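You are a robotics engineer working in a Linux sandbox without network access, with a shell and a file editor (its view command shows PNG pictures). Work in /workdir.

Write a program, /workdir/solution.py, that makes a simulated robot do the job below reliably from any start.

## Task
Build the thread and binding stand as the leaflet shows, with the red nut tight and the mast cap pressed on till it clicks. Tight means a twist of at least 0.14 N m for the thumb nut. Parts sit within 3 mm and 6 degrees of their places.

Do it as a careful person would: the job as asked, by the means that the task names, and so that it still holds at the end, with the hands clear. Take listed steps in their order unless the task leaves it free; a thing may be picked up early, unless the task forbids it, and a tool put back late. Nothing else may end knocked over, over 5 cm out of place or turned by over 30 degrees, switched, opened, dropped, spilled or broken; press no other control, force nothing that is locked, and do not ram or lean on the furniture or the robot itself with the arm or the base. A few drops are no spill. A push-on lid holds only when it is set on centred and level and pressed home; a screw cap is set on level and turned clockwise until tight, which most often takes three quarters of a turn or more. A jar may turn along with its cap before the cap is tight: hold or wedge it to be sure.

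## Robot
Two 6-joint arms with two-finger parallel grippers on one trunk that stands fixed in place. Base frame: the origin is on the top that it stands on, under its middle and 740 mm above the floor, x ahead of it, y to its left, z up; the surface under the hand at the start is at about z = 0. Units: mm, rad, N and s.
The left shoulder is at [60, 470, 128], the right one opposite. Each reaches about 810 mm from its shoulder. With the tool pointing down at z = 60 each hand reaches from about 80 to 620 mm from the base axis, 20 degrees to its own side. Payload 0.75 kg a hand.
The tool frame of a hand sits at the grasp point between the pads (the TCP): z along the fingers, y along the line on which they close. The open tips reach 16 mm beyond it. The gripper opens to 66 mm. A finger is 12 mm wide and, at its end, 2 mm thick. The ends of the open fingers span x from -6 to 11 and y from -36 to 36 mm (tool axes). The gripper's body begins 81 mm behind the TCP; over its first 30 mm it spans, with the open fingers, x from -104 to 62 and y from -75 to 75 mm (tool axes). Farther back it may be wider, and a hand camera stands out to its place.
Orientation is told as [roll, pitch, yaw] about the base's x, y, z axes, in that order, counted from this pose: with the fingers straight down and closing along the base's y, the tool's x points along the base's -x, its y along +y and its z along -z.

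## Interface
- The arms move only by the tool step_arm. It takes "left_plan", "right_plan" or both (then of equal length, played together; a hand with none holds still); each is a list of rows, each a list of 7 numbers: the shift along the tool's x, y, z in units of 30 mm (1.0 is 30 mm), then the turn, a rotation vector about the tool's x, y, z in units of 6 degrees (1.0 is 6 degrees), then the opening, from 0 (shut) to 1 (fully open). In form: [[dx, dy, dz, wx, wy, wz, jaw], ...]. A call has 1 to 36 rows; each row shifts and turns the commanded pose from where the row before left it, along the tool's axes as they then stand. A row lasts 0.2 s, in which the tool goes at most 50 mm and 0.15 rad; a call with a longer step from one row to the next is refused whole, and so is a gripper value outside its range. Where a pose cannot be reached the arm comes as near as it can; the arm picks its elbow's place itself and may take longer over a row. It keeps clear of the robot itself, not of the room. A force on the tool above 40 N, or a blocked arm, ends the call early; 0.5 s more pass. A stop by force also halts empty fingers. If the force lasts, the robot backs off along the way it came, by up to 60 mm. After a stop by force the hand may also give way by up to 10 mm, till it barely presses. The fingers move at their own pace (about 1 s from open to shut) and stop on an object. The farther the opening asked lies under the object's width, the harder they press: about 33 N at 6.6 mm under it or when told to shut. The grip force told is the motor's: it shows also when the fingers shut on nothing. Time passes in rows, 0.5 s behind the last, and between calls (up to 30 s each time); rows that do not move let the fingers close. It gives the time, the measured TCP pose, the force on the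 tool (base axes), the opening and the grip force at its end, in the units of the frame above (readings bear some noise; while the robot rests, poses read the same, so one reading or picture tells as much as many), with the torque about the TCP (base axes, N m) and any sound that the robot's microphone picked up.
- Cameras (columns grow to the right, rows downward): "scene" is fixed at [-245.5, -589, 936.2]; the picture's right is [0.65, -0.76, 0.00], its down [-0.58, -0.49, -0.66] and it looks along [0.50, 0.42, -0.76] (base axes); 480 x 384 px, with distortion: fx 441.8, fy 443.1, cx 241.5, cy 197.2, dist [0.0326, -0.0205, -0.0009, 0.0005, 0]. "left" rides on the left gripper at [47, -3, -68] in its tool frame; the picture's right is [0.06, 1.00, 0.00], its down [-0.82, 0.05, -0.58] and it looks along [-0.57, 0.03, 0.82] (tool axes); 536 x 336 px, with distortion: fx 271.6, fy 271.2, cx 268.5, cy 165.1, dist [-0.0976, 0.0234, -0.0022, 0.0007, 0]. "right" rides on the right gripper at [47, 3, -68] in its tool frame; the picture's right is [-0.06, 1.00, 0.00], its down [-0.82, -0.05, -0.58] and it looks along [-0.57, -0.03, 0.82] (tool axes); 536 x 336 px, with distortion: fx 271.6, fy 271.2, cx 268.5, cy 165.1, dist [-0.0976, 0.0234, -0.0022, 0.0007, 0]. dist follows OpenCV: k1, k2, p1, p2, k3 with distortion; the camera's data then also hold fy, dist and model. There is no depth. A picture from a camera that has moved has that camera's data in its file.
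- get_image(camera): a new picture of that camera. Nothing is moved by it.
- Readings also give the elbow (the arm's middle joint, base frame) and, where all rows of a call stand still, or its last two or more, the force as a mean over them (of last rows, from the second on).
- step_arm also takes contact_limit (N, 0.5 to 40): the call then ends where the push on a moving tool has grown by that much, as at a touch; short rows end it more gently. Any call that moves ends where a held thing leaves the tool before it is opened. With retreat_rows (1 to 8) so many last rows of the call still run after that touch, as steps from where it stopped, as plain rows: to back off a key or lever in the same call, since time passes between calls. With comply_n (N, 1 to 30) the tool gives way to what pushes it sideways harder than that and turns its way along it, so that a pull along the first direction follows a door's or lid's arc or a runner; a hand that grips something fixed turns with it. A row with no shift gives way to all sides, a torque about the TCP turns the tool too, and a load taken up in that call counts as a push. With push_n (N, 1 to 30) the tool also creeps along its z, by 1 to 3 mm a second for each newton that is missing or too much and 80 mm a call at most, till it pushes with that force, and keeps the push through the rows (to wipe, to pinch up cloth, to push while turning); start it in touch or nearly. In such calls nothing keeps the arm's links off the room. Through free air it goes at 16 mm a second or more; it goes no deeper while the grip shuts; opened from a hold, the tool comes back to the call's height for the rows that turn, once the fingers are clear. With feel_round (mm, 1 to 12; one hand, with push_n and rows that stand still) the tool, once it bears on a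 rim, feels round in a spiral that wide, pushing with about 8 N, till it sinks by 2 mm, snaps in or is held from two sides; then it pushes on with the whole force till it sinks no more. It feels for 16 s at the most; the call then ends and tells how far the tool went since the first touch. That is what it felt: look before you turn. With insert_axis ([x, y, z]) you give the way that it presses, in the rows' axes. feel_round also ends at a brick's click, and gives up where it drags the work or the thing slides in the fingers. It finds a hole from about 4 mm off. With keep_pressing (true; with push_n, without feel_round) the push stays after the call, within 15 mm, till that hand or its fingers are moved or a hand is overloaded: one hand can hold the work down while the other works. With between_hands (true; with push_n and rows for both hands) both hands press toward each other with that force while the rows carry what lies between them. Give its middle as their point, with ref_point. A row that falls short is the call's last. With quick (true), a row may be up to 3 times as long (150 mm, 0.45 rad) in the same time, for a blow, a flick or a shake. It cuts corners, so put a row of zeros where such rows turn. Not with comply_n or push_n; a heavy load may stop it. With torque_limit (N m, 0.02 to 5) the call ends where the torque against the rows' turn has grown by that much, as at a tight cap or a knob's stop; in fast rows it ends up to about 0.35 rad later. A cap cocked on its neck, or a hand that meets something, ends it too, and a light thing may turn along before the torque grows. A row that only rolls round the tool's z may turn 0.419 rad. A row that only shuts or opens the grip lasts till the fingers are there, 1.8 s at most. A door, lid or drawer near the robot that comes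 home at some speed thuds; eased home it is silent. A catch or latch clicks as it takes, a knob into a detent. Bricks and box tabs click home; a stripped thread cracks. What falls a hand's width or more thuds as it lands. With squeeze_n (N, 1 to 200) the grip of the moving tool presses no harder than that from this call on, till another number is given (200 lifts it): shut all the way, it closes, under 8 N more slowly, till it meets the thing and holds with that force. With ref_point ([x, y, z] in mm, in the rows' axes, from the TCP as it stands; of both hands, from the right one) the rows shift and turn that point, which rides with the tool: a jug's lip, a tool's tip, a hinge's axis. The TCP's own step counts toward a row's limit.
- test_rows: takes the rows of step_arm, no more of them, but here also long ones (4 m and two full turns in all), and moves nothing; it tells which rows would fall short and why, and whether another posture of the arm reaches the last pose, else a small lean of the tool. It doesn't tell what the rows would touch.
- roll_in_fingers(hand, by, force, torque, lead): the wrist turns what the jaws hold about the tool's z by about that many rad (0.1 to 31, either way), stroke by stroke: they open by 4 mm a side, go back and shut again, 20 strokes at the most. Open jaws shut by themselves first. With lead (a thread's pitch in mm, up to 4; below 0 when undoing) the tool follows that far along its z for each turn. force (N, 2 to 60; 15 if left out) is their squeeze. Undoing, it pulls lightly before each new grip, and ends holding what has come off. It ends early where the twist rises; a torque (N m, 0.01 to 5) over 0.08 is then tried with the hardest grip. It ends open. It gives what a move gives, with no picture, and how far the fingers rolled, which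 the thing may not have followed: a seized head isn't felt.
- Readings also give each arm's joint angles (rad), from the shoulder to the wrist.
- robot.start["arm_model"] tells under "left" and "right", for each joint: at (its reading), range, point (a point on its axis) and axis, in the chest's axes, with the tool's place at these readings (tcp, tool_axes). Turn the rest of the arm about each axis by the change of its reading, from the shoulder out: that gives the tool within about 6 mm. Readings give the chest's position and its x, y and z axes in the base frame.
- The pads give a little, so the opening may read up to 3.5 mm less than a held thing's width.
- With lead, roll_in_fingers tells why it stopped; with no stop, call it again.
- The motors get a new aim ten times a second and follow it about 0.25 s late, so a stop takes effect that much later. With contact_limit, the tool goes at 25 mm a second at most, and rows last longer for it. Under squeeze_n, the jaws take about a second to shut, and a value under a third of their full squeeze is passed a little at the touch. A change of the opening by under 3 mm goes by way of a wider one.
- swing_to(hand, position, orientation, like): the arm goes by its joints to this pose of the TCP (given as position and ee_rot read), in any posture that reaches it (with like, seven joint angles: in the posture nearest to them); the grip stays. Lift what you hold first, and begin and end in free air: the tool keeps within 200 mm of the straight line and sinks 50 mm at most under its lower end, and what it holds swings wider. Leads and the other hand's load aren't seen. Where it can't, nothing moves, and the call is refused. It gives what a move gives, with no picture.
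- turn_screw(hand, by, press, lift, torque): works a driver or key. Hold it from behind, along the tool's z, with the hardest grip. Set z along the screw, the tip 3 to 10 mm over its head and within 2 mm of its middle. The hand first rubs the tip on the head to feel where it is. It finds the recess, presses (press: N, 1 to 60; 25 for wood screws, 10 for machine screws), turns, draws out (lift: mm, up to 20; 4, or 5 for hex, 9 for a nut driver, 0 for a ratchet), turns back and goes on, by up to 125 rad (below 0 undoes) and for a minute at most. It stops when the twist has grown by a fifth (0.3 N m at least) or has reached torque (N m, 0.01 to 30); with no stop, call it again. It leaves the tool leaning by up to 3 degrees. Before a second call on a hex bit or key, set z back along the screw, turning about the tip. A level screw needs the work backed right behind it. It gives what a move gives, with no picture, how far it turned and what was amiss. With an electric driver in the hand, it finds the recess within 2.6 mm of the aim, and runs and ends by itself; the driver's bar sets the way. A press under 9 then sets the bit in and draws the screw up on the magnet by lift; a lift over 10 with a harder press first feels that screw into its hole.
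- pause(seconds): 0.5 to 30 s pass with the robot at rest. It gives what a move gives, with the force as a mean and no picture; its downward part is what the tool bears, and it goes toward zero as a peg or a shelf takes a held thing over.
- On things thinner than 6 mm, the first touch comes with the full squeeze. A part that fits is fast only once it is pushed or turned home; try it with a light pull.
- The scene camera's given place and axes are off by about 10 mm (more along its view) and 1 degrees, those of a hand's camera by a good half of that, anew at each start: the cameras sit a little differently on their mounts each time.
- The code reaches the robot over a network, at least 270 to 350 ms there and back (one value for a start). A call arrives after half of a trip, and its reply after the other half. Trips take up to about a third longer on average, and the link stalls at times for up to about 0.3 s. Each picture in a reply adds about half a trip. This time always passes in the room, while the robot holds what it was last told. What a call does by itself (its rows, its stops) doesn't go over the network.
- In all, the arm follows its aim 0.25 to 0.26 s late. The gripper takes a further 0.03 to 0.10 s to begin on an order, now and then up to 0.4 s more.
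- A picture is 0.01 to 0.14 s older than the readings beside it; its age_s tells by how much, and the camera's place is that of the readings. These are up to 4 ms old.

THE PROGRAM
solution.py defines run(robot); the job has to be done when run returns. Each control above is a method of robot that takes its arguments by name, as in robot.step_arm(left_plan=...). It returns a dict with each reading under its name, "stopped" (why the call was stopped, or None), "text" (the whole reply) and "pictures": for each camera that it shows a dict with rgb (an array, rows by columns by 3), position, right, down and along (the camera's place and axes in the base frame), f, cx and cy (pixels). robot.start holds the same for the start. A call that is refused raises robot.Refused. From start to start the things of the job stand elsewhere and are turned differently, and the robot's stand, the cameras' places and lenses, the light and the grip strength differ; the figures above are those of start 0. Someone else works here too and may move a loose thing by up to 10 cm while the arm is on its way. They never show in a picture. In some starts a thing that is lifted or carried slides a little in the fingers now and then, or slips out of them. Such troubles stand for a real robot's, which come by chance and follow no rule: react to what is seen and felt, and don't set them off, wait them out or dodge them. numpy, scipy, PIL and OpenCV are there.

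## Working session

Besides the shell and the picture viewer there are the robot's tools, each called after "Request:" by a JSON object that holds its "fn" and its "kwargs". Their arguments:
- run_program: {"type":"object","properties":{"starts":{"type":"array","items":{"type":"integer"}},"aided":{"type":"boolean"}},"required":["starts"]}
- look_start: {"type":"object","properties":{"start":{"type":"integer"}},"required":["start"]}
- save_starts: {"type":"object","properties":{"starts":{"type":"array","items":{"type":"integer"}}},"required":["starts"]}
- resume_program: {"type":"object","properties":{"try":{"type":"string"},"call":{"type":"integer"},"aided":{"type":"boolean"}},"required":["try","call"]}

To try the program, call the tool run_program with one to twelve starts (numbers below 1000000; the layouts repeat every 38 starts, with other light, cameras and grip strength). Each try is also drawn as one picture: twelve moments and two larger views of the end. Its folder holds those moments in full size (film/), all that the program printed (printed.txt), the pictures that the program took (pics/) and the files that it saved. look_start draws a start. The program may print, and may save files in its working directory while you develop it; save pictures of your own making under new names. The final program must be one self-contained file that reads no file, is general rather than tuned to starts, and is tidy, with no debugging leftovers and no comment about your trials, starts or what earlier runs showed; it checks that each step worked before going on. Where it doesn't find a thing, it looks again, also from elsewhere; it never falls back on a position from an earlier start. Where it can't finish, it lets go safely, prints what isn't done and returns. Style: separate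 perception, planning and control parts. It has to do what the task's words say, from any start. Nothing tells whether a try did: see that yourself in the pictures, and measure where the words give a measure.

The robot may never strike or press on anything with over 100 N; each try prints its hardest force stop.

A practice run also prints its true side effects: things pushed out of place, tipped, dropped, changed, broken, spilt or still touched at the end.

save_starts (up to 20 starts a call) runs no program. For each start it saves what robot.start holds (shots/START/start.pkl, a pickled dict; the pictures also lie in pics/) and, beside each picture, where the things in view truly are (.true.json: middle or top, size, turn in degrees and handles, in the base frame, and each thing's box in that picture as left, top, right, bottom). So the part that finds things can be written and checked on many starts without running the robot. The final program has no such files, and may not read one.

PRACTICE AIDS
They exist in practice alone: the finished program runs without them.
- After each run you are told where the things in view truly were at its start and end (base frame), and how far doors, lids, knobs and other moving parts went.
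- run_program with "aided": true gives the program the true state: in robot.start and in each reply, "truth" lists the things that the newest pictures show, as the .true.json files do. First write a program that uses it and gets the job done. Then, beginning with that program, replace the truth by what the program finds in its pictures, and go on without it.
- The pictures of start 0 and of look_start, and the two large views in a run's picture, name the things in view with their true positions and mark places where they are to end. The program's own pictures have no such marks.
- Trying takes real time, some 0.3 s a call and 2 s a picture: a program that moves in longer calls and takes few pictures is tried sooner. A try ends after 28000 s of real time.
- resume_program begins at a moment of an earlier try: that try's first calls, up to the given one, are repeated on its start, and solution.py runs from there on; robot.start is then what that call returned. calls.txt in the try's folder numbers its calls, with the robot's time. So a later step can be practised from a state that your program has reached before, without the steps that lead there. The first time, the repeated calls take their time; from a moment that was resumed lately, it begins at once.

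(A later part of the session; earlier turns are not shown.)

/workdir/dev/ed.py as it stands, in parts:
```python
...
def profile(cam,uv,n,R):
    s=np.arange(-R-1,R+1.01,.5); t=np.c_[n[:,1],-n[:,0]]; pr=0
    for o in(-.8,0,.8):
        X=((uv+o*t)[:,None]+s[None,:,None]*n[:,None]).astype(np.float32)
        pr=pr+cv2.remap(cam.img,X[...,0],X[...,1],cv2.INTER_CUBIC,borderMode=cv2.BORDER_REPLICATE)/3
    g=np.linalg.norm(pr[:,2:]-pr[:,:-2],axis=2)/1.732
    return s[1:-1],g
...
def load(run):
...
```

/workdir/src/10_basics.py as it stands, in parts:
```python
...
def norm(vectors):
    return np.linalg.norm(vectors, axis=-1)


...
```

View /workdir/v/a.png

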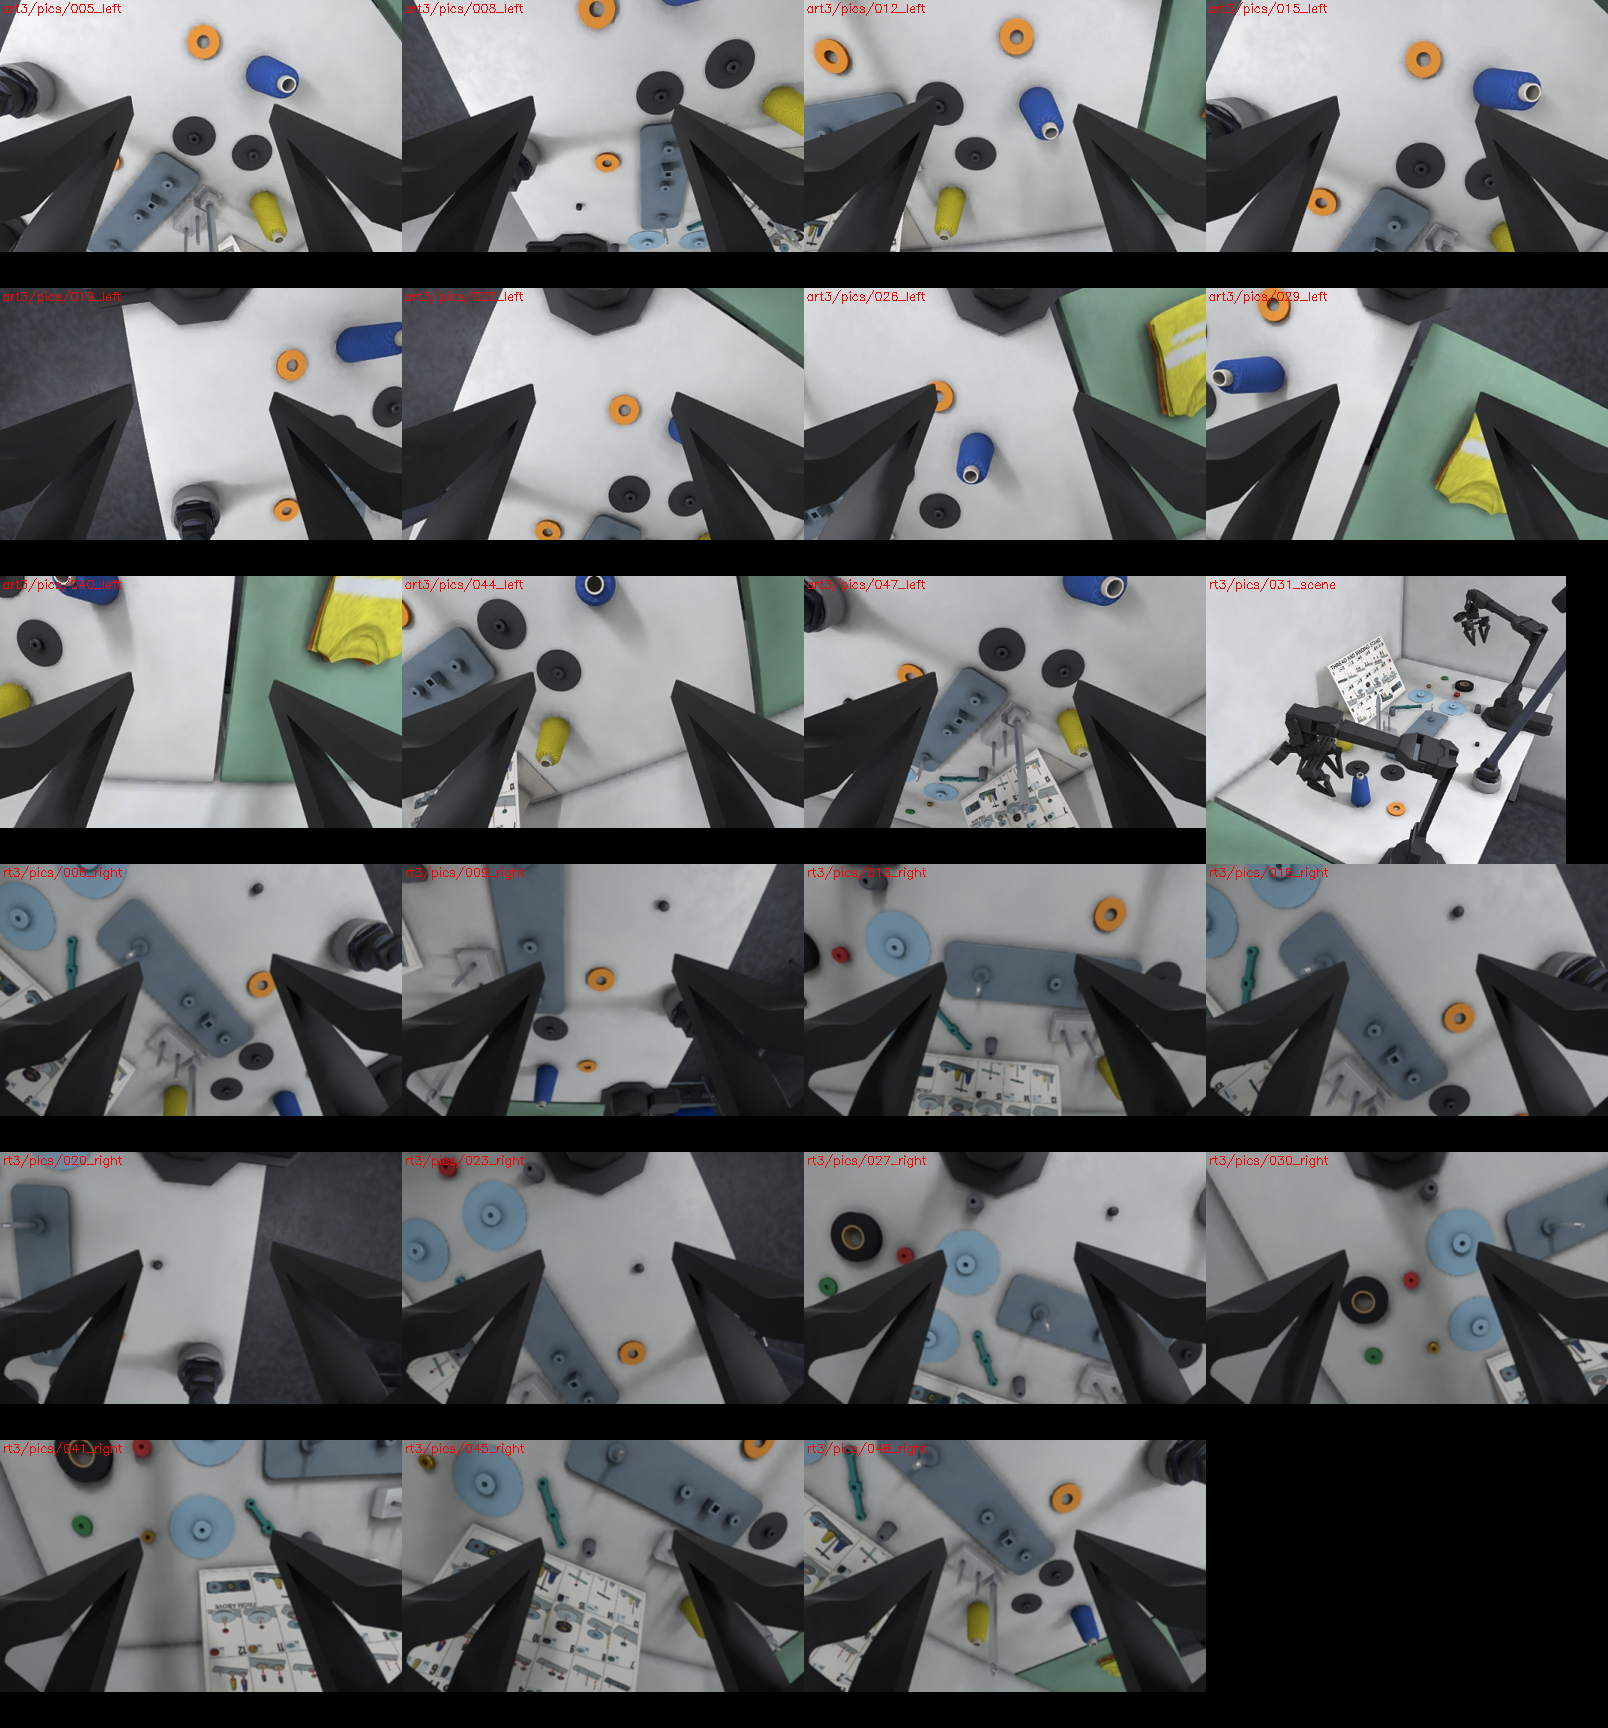

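```bash
cd /workdir && cat > src/20_shapes.py <<'E'


# ======================================================================================
# Shapes of the parts (origin: middle of the underside, z up)
# ======================================================================================

RIM, FLANK, LINE = range(3)


class Shape:
    """Edges that a camera can see, and the solid rounds and boxes that hide things."""

    def __init__(self):
        self.edges, self.styles, self.rounds, self.boxes = [], [], [], []

    def edge(self, style, start, end, arc=(0, 2 * np.pi), faint=False):
        """start and end are (x, y, z, radius); a faint edge shows only in silhouette."""
        self.edges.append([*start, *end])
        self.styles.append([style, *arc, faint])
        return self

    def rim(self, z, radius, x=0, y=0, **options):
        return self.edge(RIM, (x, y, z, radius), (x, y, z, radius), **options)

    def line(self, start, end, faint=False):
        return self.edge(LINE, (*start, 0), (*end, 0), faint=faint)

    def lathe(self, *profile, x=0, y=0, sharp=(), plain=()):
        """A turned body from (z, radius) points; sharp rims always show, plain ones never."""
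        for i, (z, radius) in enumerate(profile):
            if i not in plain:
                self.rim(z, radius, x, y, faint=i not in sharp)
        for (z0, r0), (z1, r1) in zip(profile, profile[1:]):
            self.rounds.append([x, y, z0, r0, z1, r1])
            self.edge(FLANK, (x, y, z0, r0), (x, y, z1, r1))
        return self

    def puck(self, height, radius, bevel):
        return self.lathe((0, radius - bevel), (bevel, radius), (height - bevel, radius),
                          (height, radius - bevel))

    def frame(self, z, half_x, half_y, x=0, y=0):
        corners = [(x + i * half_x, y + j * half_y, z) for i, j in ((-1, -1), (1, -1), (1, 1), (-1, 1))]
        for start, end in zip(corners, corners[1:] + corners[:1]):
            self.line(start, end)
        return self

    def box(self, z0, z1, half_x, half_y, x=0, y=0, foot=True):
        self.boxes.append([x - half_x, y - half_y, z0, x + half_x, y + half_y, z1])
        for z in (z1, z0)[:1 + foot]:
            self.frame(z, half_x, half_y, x, y)
        for i in (-half_x, half_x):
            for j in (-half_y, half_y):
                self.line((x + i, y + j, z0), (x + i, y + j, z1))
        return self

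    def done(self):
        self.edges, self.styles = np.array(self.edges, float), np.array(self.styles, float)
        self.rounds = np.array(self.rounds, float).reshape(-1, 6)
        self.boxes = np.array(self.boxes, float).reshape(-1, 6)
        angles = np.linspace(0, 2 * np.pi, 24, endpoint=False)
        ring = np.c_[np.cos(angles), np.sin(angles), 0 * angles]
        self.hulls = [np.vstack([ring * r0 + (x, y, z0), ring * r1 + (x, y, z1)])
                      for x, y, z0, r0, z1, r1 in self.rounds]
        self.hulls += [np.array([(x, y, z) for x in box[0::3] for y in box[1::3] for z in box[2::3]])
                       for box in self.boxes]
        points = np.vstack(self.hulls + [self.edges[:, :3], self.edges[:, 4:7]])
        self.low, self.high = points.min(axis=0), points.max(axis=0)
        self.centre = (self.low + self.high) / 2
        self.radius = norm(points - self.centre).max()
        return self

    def hides(self, points, eye, margin=0.12, span=(0.0, 1.0)):
        """Which points have a solid, shrunk by the margin, on their way to the eye."""
        way = eye - points
        way = np.where(np.abs(way) < 1e-9, 1e-9, way)
        x, y, z0, r0, z1, r1 = self.rounds.T[:, :, None]
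        ends = np.stack([z0 + margin - points[:, 2], z1 - margin - points[:, 2]]) / way[:, 2]
        first, last = np.maximum(ends.min(axis=0), span[0]), np.minimum(ends.max(axis=0), span[1])
        slope = (r1 - r0) / (z1 - z0)
        dx, dy, radius = points[:, 0] - x, points[:, 1] - y, r0 - margin + slope * (points[:, 2] - z0)
        a = way[:, 0] ** 2 + way[:, 1] ** 2 - (slope * way[:, 2]) ** 2
        b = dx * way[:, 0] + dy * way[:, 1] - radius * slope * way[:, 2]
        c = dx ** 2 + dy ** 2 - radius ** 2
        nearest = np.clip(-b / np.where(np.abs(a) < 1e-9, 1e-9, a), first, last)
        depth = np.minimum.reduce([a * t * t + 2 * b * t + c for t in (first, last, nearest)])
        ends = np.stack([self.boxes[:, None, :3] + margin - points,
                         self.boxes[:, None, 3:] - margin - points]) / way
        return (((depth < 0) & (first < last)).any(axis=0)
                | (np.maximum(ends.min(axis=0).max(axis=2), span[0])
                   < np.minimum(ends.max(axis=0).min(axis=2), span[1])).any(axis=0))

    def outline(self, eye, pitch):
        """Edge points seen from the eye, about pitch rad apart, and their directions."""
        samples = [np.zeros((0, 3))]
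        for i, (edge, (style, first, last, _)) in enumerate(zip(self.edges, self.styles)):
            sight = eye - (edge[:3] + edge[4:7]) / 2
            distance = math.sqrt(sight @ sight)
            if style == RIM:
                count = int(np.clip(edge[3] * (last - first) / distance / pitch, 4, 120))
                angles = first + (np.arange(count) + 0.5) / count * (last - first)
                samples.append(np.c_[np.full(count, i), np.zeros(count), angles])
                continue
            along = edge[4:7] - edge[:3]
            length = math.sqrt(max(along @ along - (along @ sight / distance) ** 2, 0))
            count = int(min(length / distance / pitch, 80))
            angles = [0.0]
            if style == FLANK:
                sight = eye - edge[:3]
                cosine = (edge[3] + (edge[7] - edge[3]) / along[2] * sight[2]) / (norm(sight[:2]) + 1e-9)
                angles = [math.atan2(sight[1], sight[0]) + side * math.acos(cosine)
                          for side in (-1, 1) if abs(cosine) < 0.95]
            for angle in angles if count > 1 else ():
                samples.append(np.c_[np.full(count - 1, i), np.arange(1, count) / count, np.full(count - 1, angle)])
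        index, share, angle = np.vstack(samples).T
        edges, styles = self.edges[index.astype(int)], self.styles[index.astype(int)]

        def point(share, angle):
            middle = edges[:, :4] + share[:, None] * (edges[:, 4:] - edges[:, :4])
            return middle[:, :3] + middle[:, 3:] * np.c_[np.cos(angle), np.sin(angle), 0 * angle]

        points, on_rim = point(share, angle), styles[:, 0] == RIM
        directions = point(share + 1e-3 * ~on_rim, angle + 1e-3 * on_rim) - points
        shown = ~self.hides(points, eye) & ~((styles[:, 3] > 0) & self.hides(points, eye, span=(-1.0, 0.0)))
        return points[shown], directions[shown] / norm(directions[shown])[:, None]


OUTER_PIN_Y, MAST_Y, INNER_PIN_Y, STUD_Y = 144.7, 82.7, 20.7, -122.4
BASE_TOP, PIN_SOCKET_TOP, MAST_SOCKET_TOP, BOSS_TOP, SHAFT_TOP, STUD_TOP = 14.8, 32.0, 42.8, 23.8, 85.0, 97.0
MAST_SHOULDER, MAST_LENGTH, PIN_LENGTH, RACK_FLOOR = 226.0, 246.0, 100.0, 6.0
RACK_PIN_YS = (-48.0, -96.0)


def base_shape():
    shape, half_x, half_y = Shape(), 37.6, 177.4
    for z0, z1, radius in ((3.9, 12.8, 20), (12.8, BASE_TOP, 18)):
        shape.boxes += [[-half_x - radius, -half_y, z0, half_x + radius, half_y, z1],
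                        [-half_x, -half_y - radius, z0, half_x, half_y + radius, z1]]
        shape.rounds += [[i * half_x, j * half_y, z0, radius, z1, radius] for i in (-1, 1) for j in (-1, 1)]
    for z, radius in ((3.9, 20), (12.8, 20), (BASE_TOP, 18)):
        for k, (i, j) in enumerate(((1, 1), (-1, 1), (-1, -1), (1, -1))):
            shape.rim(z, radius, i * half_x, j * half_y, arc=(k * np.pi / 2, (k + 1) * np.pi / 2), faint=True)
        for i in (-1, 1):
            shape.line((i * (half_x + radius), -half_y, z), (i * (half_x + radius), half_y, z), faint=True)
            shape.line((-half_x, i * (half_y + radius), z), (half_x, i * (half_y + radius), z), faint=True)
    for y in (OUTER_PIN_Y, INNER_PIN_Y):
        shape.lathe((BASE_TOP, 11.8), (PIN_SOCKET_TOP, 11.8), y=y, plain=[0], sharp=[1])
        shape.rim(PIN_SOCKET_TOP, 4.2, y=y)
    shape.box(BASE_TOP, MAST_SOCKET_TOP, 10.9, 10.9, y=MAST_Y).frame(MAST_SOCKET_TOP, 6.4, 6.4, y=MAST_Y)
    for z0, z1, radius in ((BASE_TOP, BOSS_TOP, 14.8), (BOSS_TOP, SHAFT_TOP, 5), (SHAFT_TOP, STUD_TOP, 4)):
        shape.lathe((z0, radius), (z1, radius), y=STUD_Y, plain=[0], sharp=[1])
    return shape


def guide_shape():
    shape = Shape().box(0, 12, 9.8, 9.8).frame(12, 4.4, 4.4)
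    shape.boxes.append([-4.7, -62.1, 0, 4.7, 62.1, 12])
    for side in (-1, 1):
        shape.lathe((0, 8.5), (12, 8.5), y=side * 62.1, sharp=[0]).rim(12, 4.2, y=side * 62.1)
        for x in (-4.7, 4.7):
            for z in (0, 12):
                shape.line((x, side * 9.8, z), (x, side * 55, z), faint=True)
    return shape


def cone_shape():
    shape = Shape().lathe((10, 34), (102, 24.6), (108, 13), sharp=[0], plain=[2])
    return shape.lathe((108, 12), (120, 12), sharp=[0, 1]).rim(120, 9)


SHAPES = {kind: shape.done() for kind, shape in {
    "base": base_shape(),
    "rack": Shape().box(0, 31.4, 28.2, 45.9, y=-69.8).box(RACK_FLOOR, 38.4, 14.7, 14.7),
    "pin": Shape().lathe((0, 3.2), (0.8, 4), (PIN_LENGTH - 0.8, 4), (PIN_LENGTH, 3.2)),
    "plate": Shape().puck(2.9, 46, 0.3).lathe((2.9, 10.9), (15, 10.9), sharp=[0, 1]).rim(15, 4.25),
    "foam": Shape().puck(9, 28.9, 0.6).rim(9, 11.7),
    "holder": Shape().lathe((0, 15.3), (35, 13.1), (41, 11), sharp=[0, 2]).rim(41, 4.3),
    "blue cone": cone_shape(),
    "yellow cone": cone_shape(),
    "felt": Shape().puck(8, 20, 0.6).rim(8, 5.3),
    "disc": Shape().puck(3.9, 65, 0.3).lathe((3.9, 17.9), (15, 17.9), plain=[0], sharp=[1]).rim(15, 5.2),
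    "roll": Shape().puck(22, 48, 0.6).rim(22, 22.6).rim(22, 19.5),
    "collar": Shape().puck(12, 12, 0.6).rim(12, 5.3),
    "nut": Shape().lathe((0, 15.8), (14.8, 15.8), sharp=[0, 1]).rim(14.8, 3.9),
    "mast": Shape().box(0, MAST_SHOULDER, 6, 6).box(MAST_SHOULDER, MAST_LENGTH, 4, 4, foot=False),
    "guide": guide_shape(),
    "cap": Shape().lathe((0, 8.8), (11.6, 8.8), (14.7, 6), sharp=[0]),
}.items()}
E
python - <<'E'
import pickle,sys
sys.path.insert(0,'/workdir/dev')
from geo import *
C,T,G=pickle.load(open('/workdir/dev/ba4.pkl','rb'))
print({k:round(v,2) for k,v in G.items()})
for t in T: print(t.kind,t.p,round(np.degrees(np.arctan2(t.R[1,0],t.R[0,0])),1))
E
```

```text
{'cz0': np.float64(10.1), 'plf': np.float64(0.3), 'df': np.float64(0.41), 'fc': np.float64(0.61), 'gc': np.float64(0.89), 'rcc': np.float64(1.3), 'kc': np.float64(0.92), 'bf': np.float64(3.93), 'bx': np.float64(57.61), 'by': np.float64(197.4), 'br': np.float64(20.18), 'bz': np.float64(14.76), 'bc': 0.8, 'pA': np.float64(144.64), 'pM': np.float64(82.7), 'pB': np.float64(20.75), 'pS': np.float64(-122.42), 'sr': np.float64(11.82), 'sh': np.float64(3.96), 'sz': np.float64(32.14), 'mo': np.float64(10.86), 'mi': np.float64(6.39), 'mz': np.float64(42.81), 'tr': np.float64(14.62), 'tz': np.float64(23.6), 'ur': 5, 'uz': np.float64(85.62), 'vr': 4, 'vz': np.float64(96.95), 'plr': 46, 'plt': np.float64(2.9), 'plhr': np.float64(10.91), 'plz': 15, 'plh': np.float64(4.25), 'fr': np.float64(28.85), 'fh': np.float64(11.7), 'fz': 9, 'hr0': np.float64(15.31), 'hr1': np.float64(13.11), 'hz1': np.float64(35.0), 'hr2': np.float64(11.01), 'hz': 41, 'hh': np.float64(4.32), 'cr0': np.float64(34.11), 'cr1': np.float64(24.6), 'cz1': np.float64(101.78), 'cr2': 16, 'cz2': 108, 'ctr': 12, 'cz': 120, 'ch': np.float64(8.93),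 'gr': 20, 'gh': np.float64(5.31), 'gz': 8, 'dr': 65, 'dt': np.float64(3.87), 'dhr': np.float64(17.88), 'dz': 15, 'dh': np.float64(5.22), 'rr': 48, 'rz': 22, 'rh': 19.5, 'rc': np.float64(22.62), 'kr': 12, 'kh': np.float64(5.31), 'kz': 12, 'nr': np.float64(15.8), 'nz': np.float64(14.76), 'nh': np.float64(3.88), 'ar': np.float64(8.75), 'az': np.float64(11.61), 'az2': np.float64(14.67), 'ar2': np.float64(7.37), 'gl': np.float64(62.13), 'gw': np.float64(4.71), 'gez': np.float64(11.83), 'ger': np.float64(8.54), 'geh': np.float64(4.24), 'gbz': np.float64(11.59), 'gbx': np.float64(9.71), 'gby': np.float64(9.84), 'gi': np.float64(4.42), 'gtz': 12, 'kx': np.float64(28.25), 'ky0': np.float64(-115.75), 'ky1': np.float64(-23.92), 'kz1': np.float64(31.44), 'kq': np.float64(14.71), 'kqz': np.float64(38.41), 'kpy': np.float64(22.0), 'kpz': np.float64(7.17), 'pr': 4, 'pl': 100, 'ml': np.float64(226.05), 'mw': 6, 'mt': np.float64(4.0)}
spool pin [405.03  89.74   6.  ] -103.1
cone plate [ 97.08 271.19  -0.  ] -23.9
foam ring [284.56 300.24   0.  ] 146.3
cone holder [455.35 -18.34   0.  ] 164.9
blue thread cone [192.94 402.24  -0.  ] -42.7
spool pin [404.92  41.74   6.  ] -101.4
cone plate [383.78 232.22  -0.  ] -38.0
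foam ring [ 142.18 -345.92    0.  ] 163.9
cone holder [ 180.08 -155.69   -0.  ] 7.1
yellow thread cone [412.04 426.45  -0.  ] 18.8
felt brake ring [ 396.07 -586.78    0.  ] 136.6
reel disc [ 289.46 -338.66   -0.  ] -44.1
reel disc [ 446.85 -414.03   -0.  ] 112.3
small binding roll [ 283.28 -488.56    0.  ] -150.4
brass collar [ 399.22 -286.46    0.  ] 31.8
square mast [405.18 137.61   6.  ] -89.8
base [289.63 -47.74   0.02] 0.0
nut [ 483.59 -119.45    0.05] 171.0
cap [190.84 -89.04   0.01] -48.9
guide arm [ 417.53 -126.55   -0.03] 100.1
rack [405.35 137.45   0.1 ] -0.4
```

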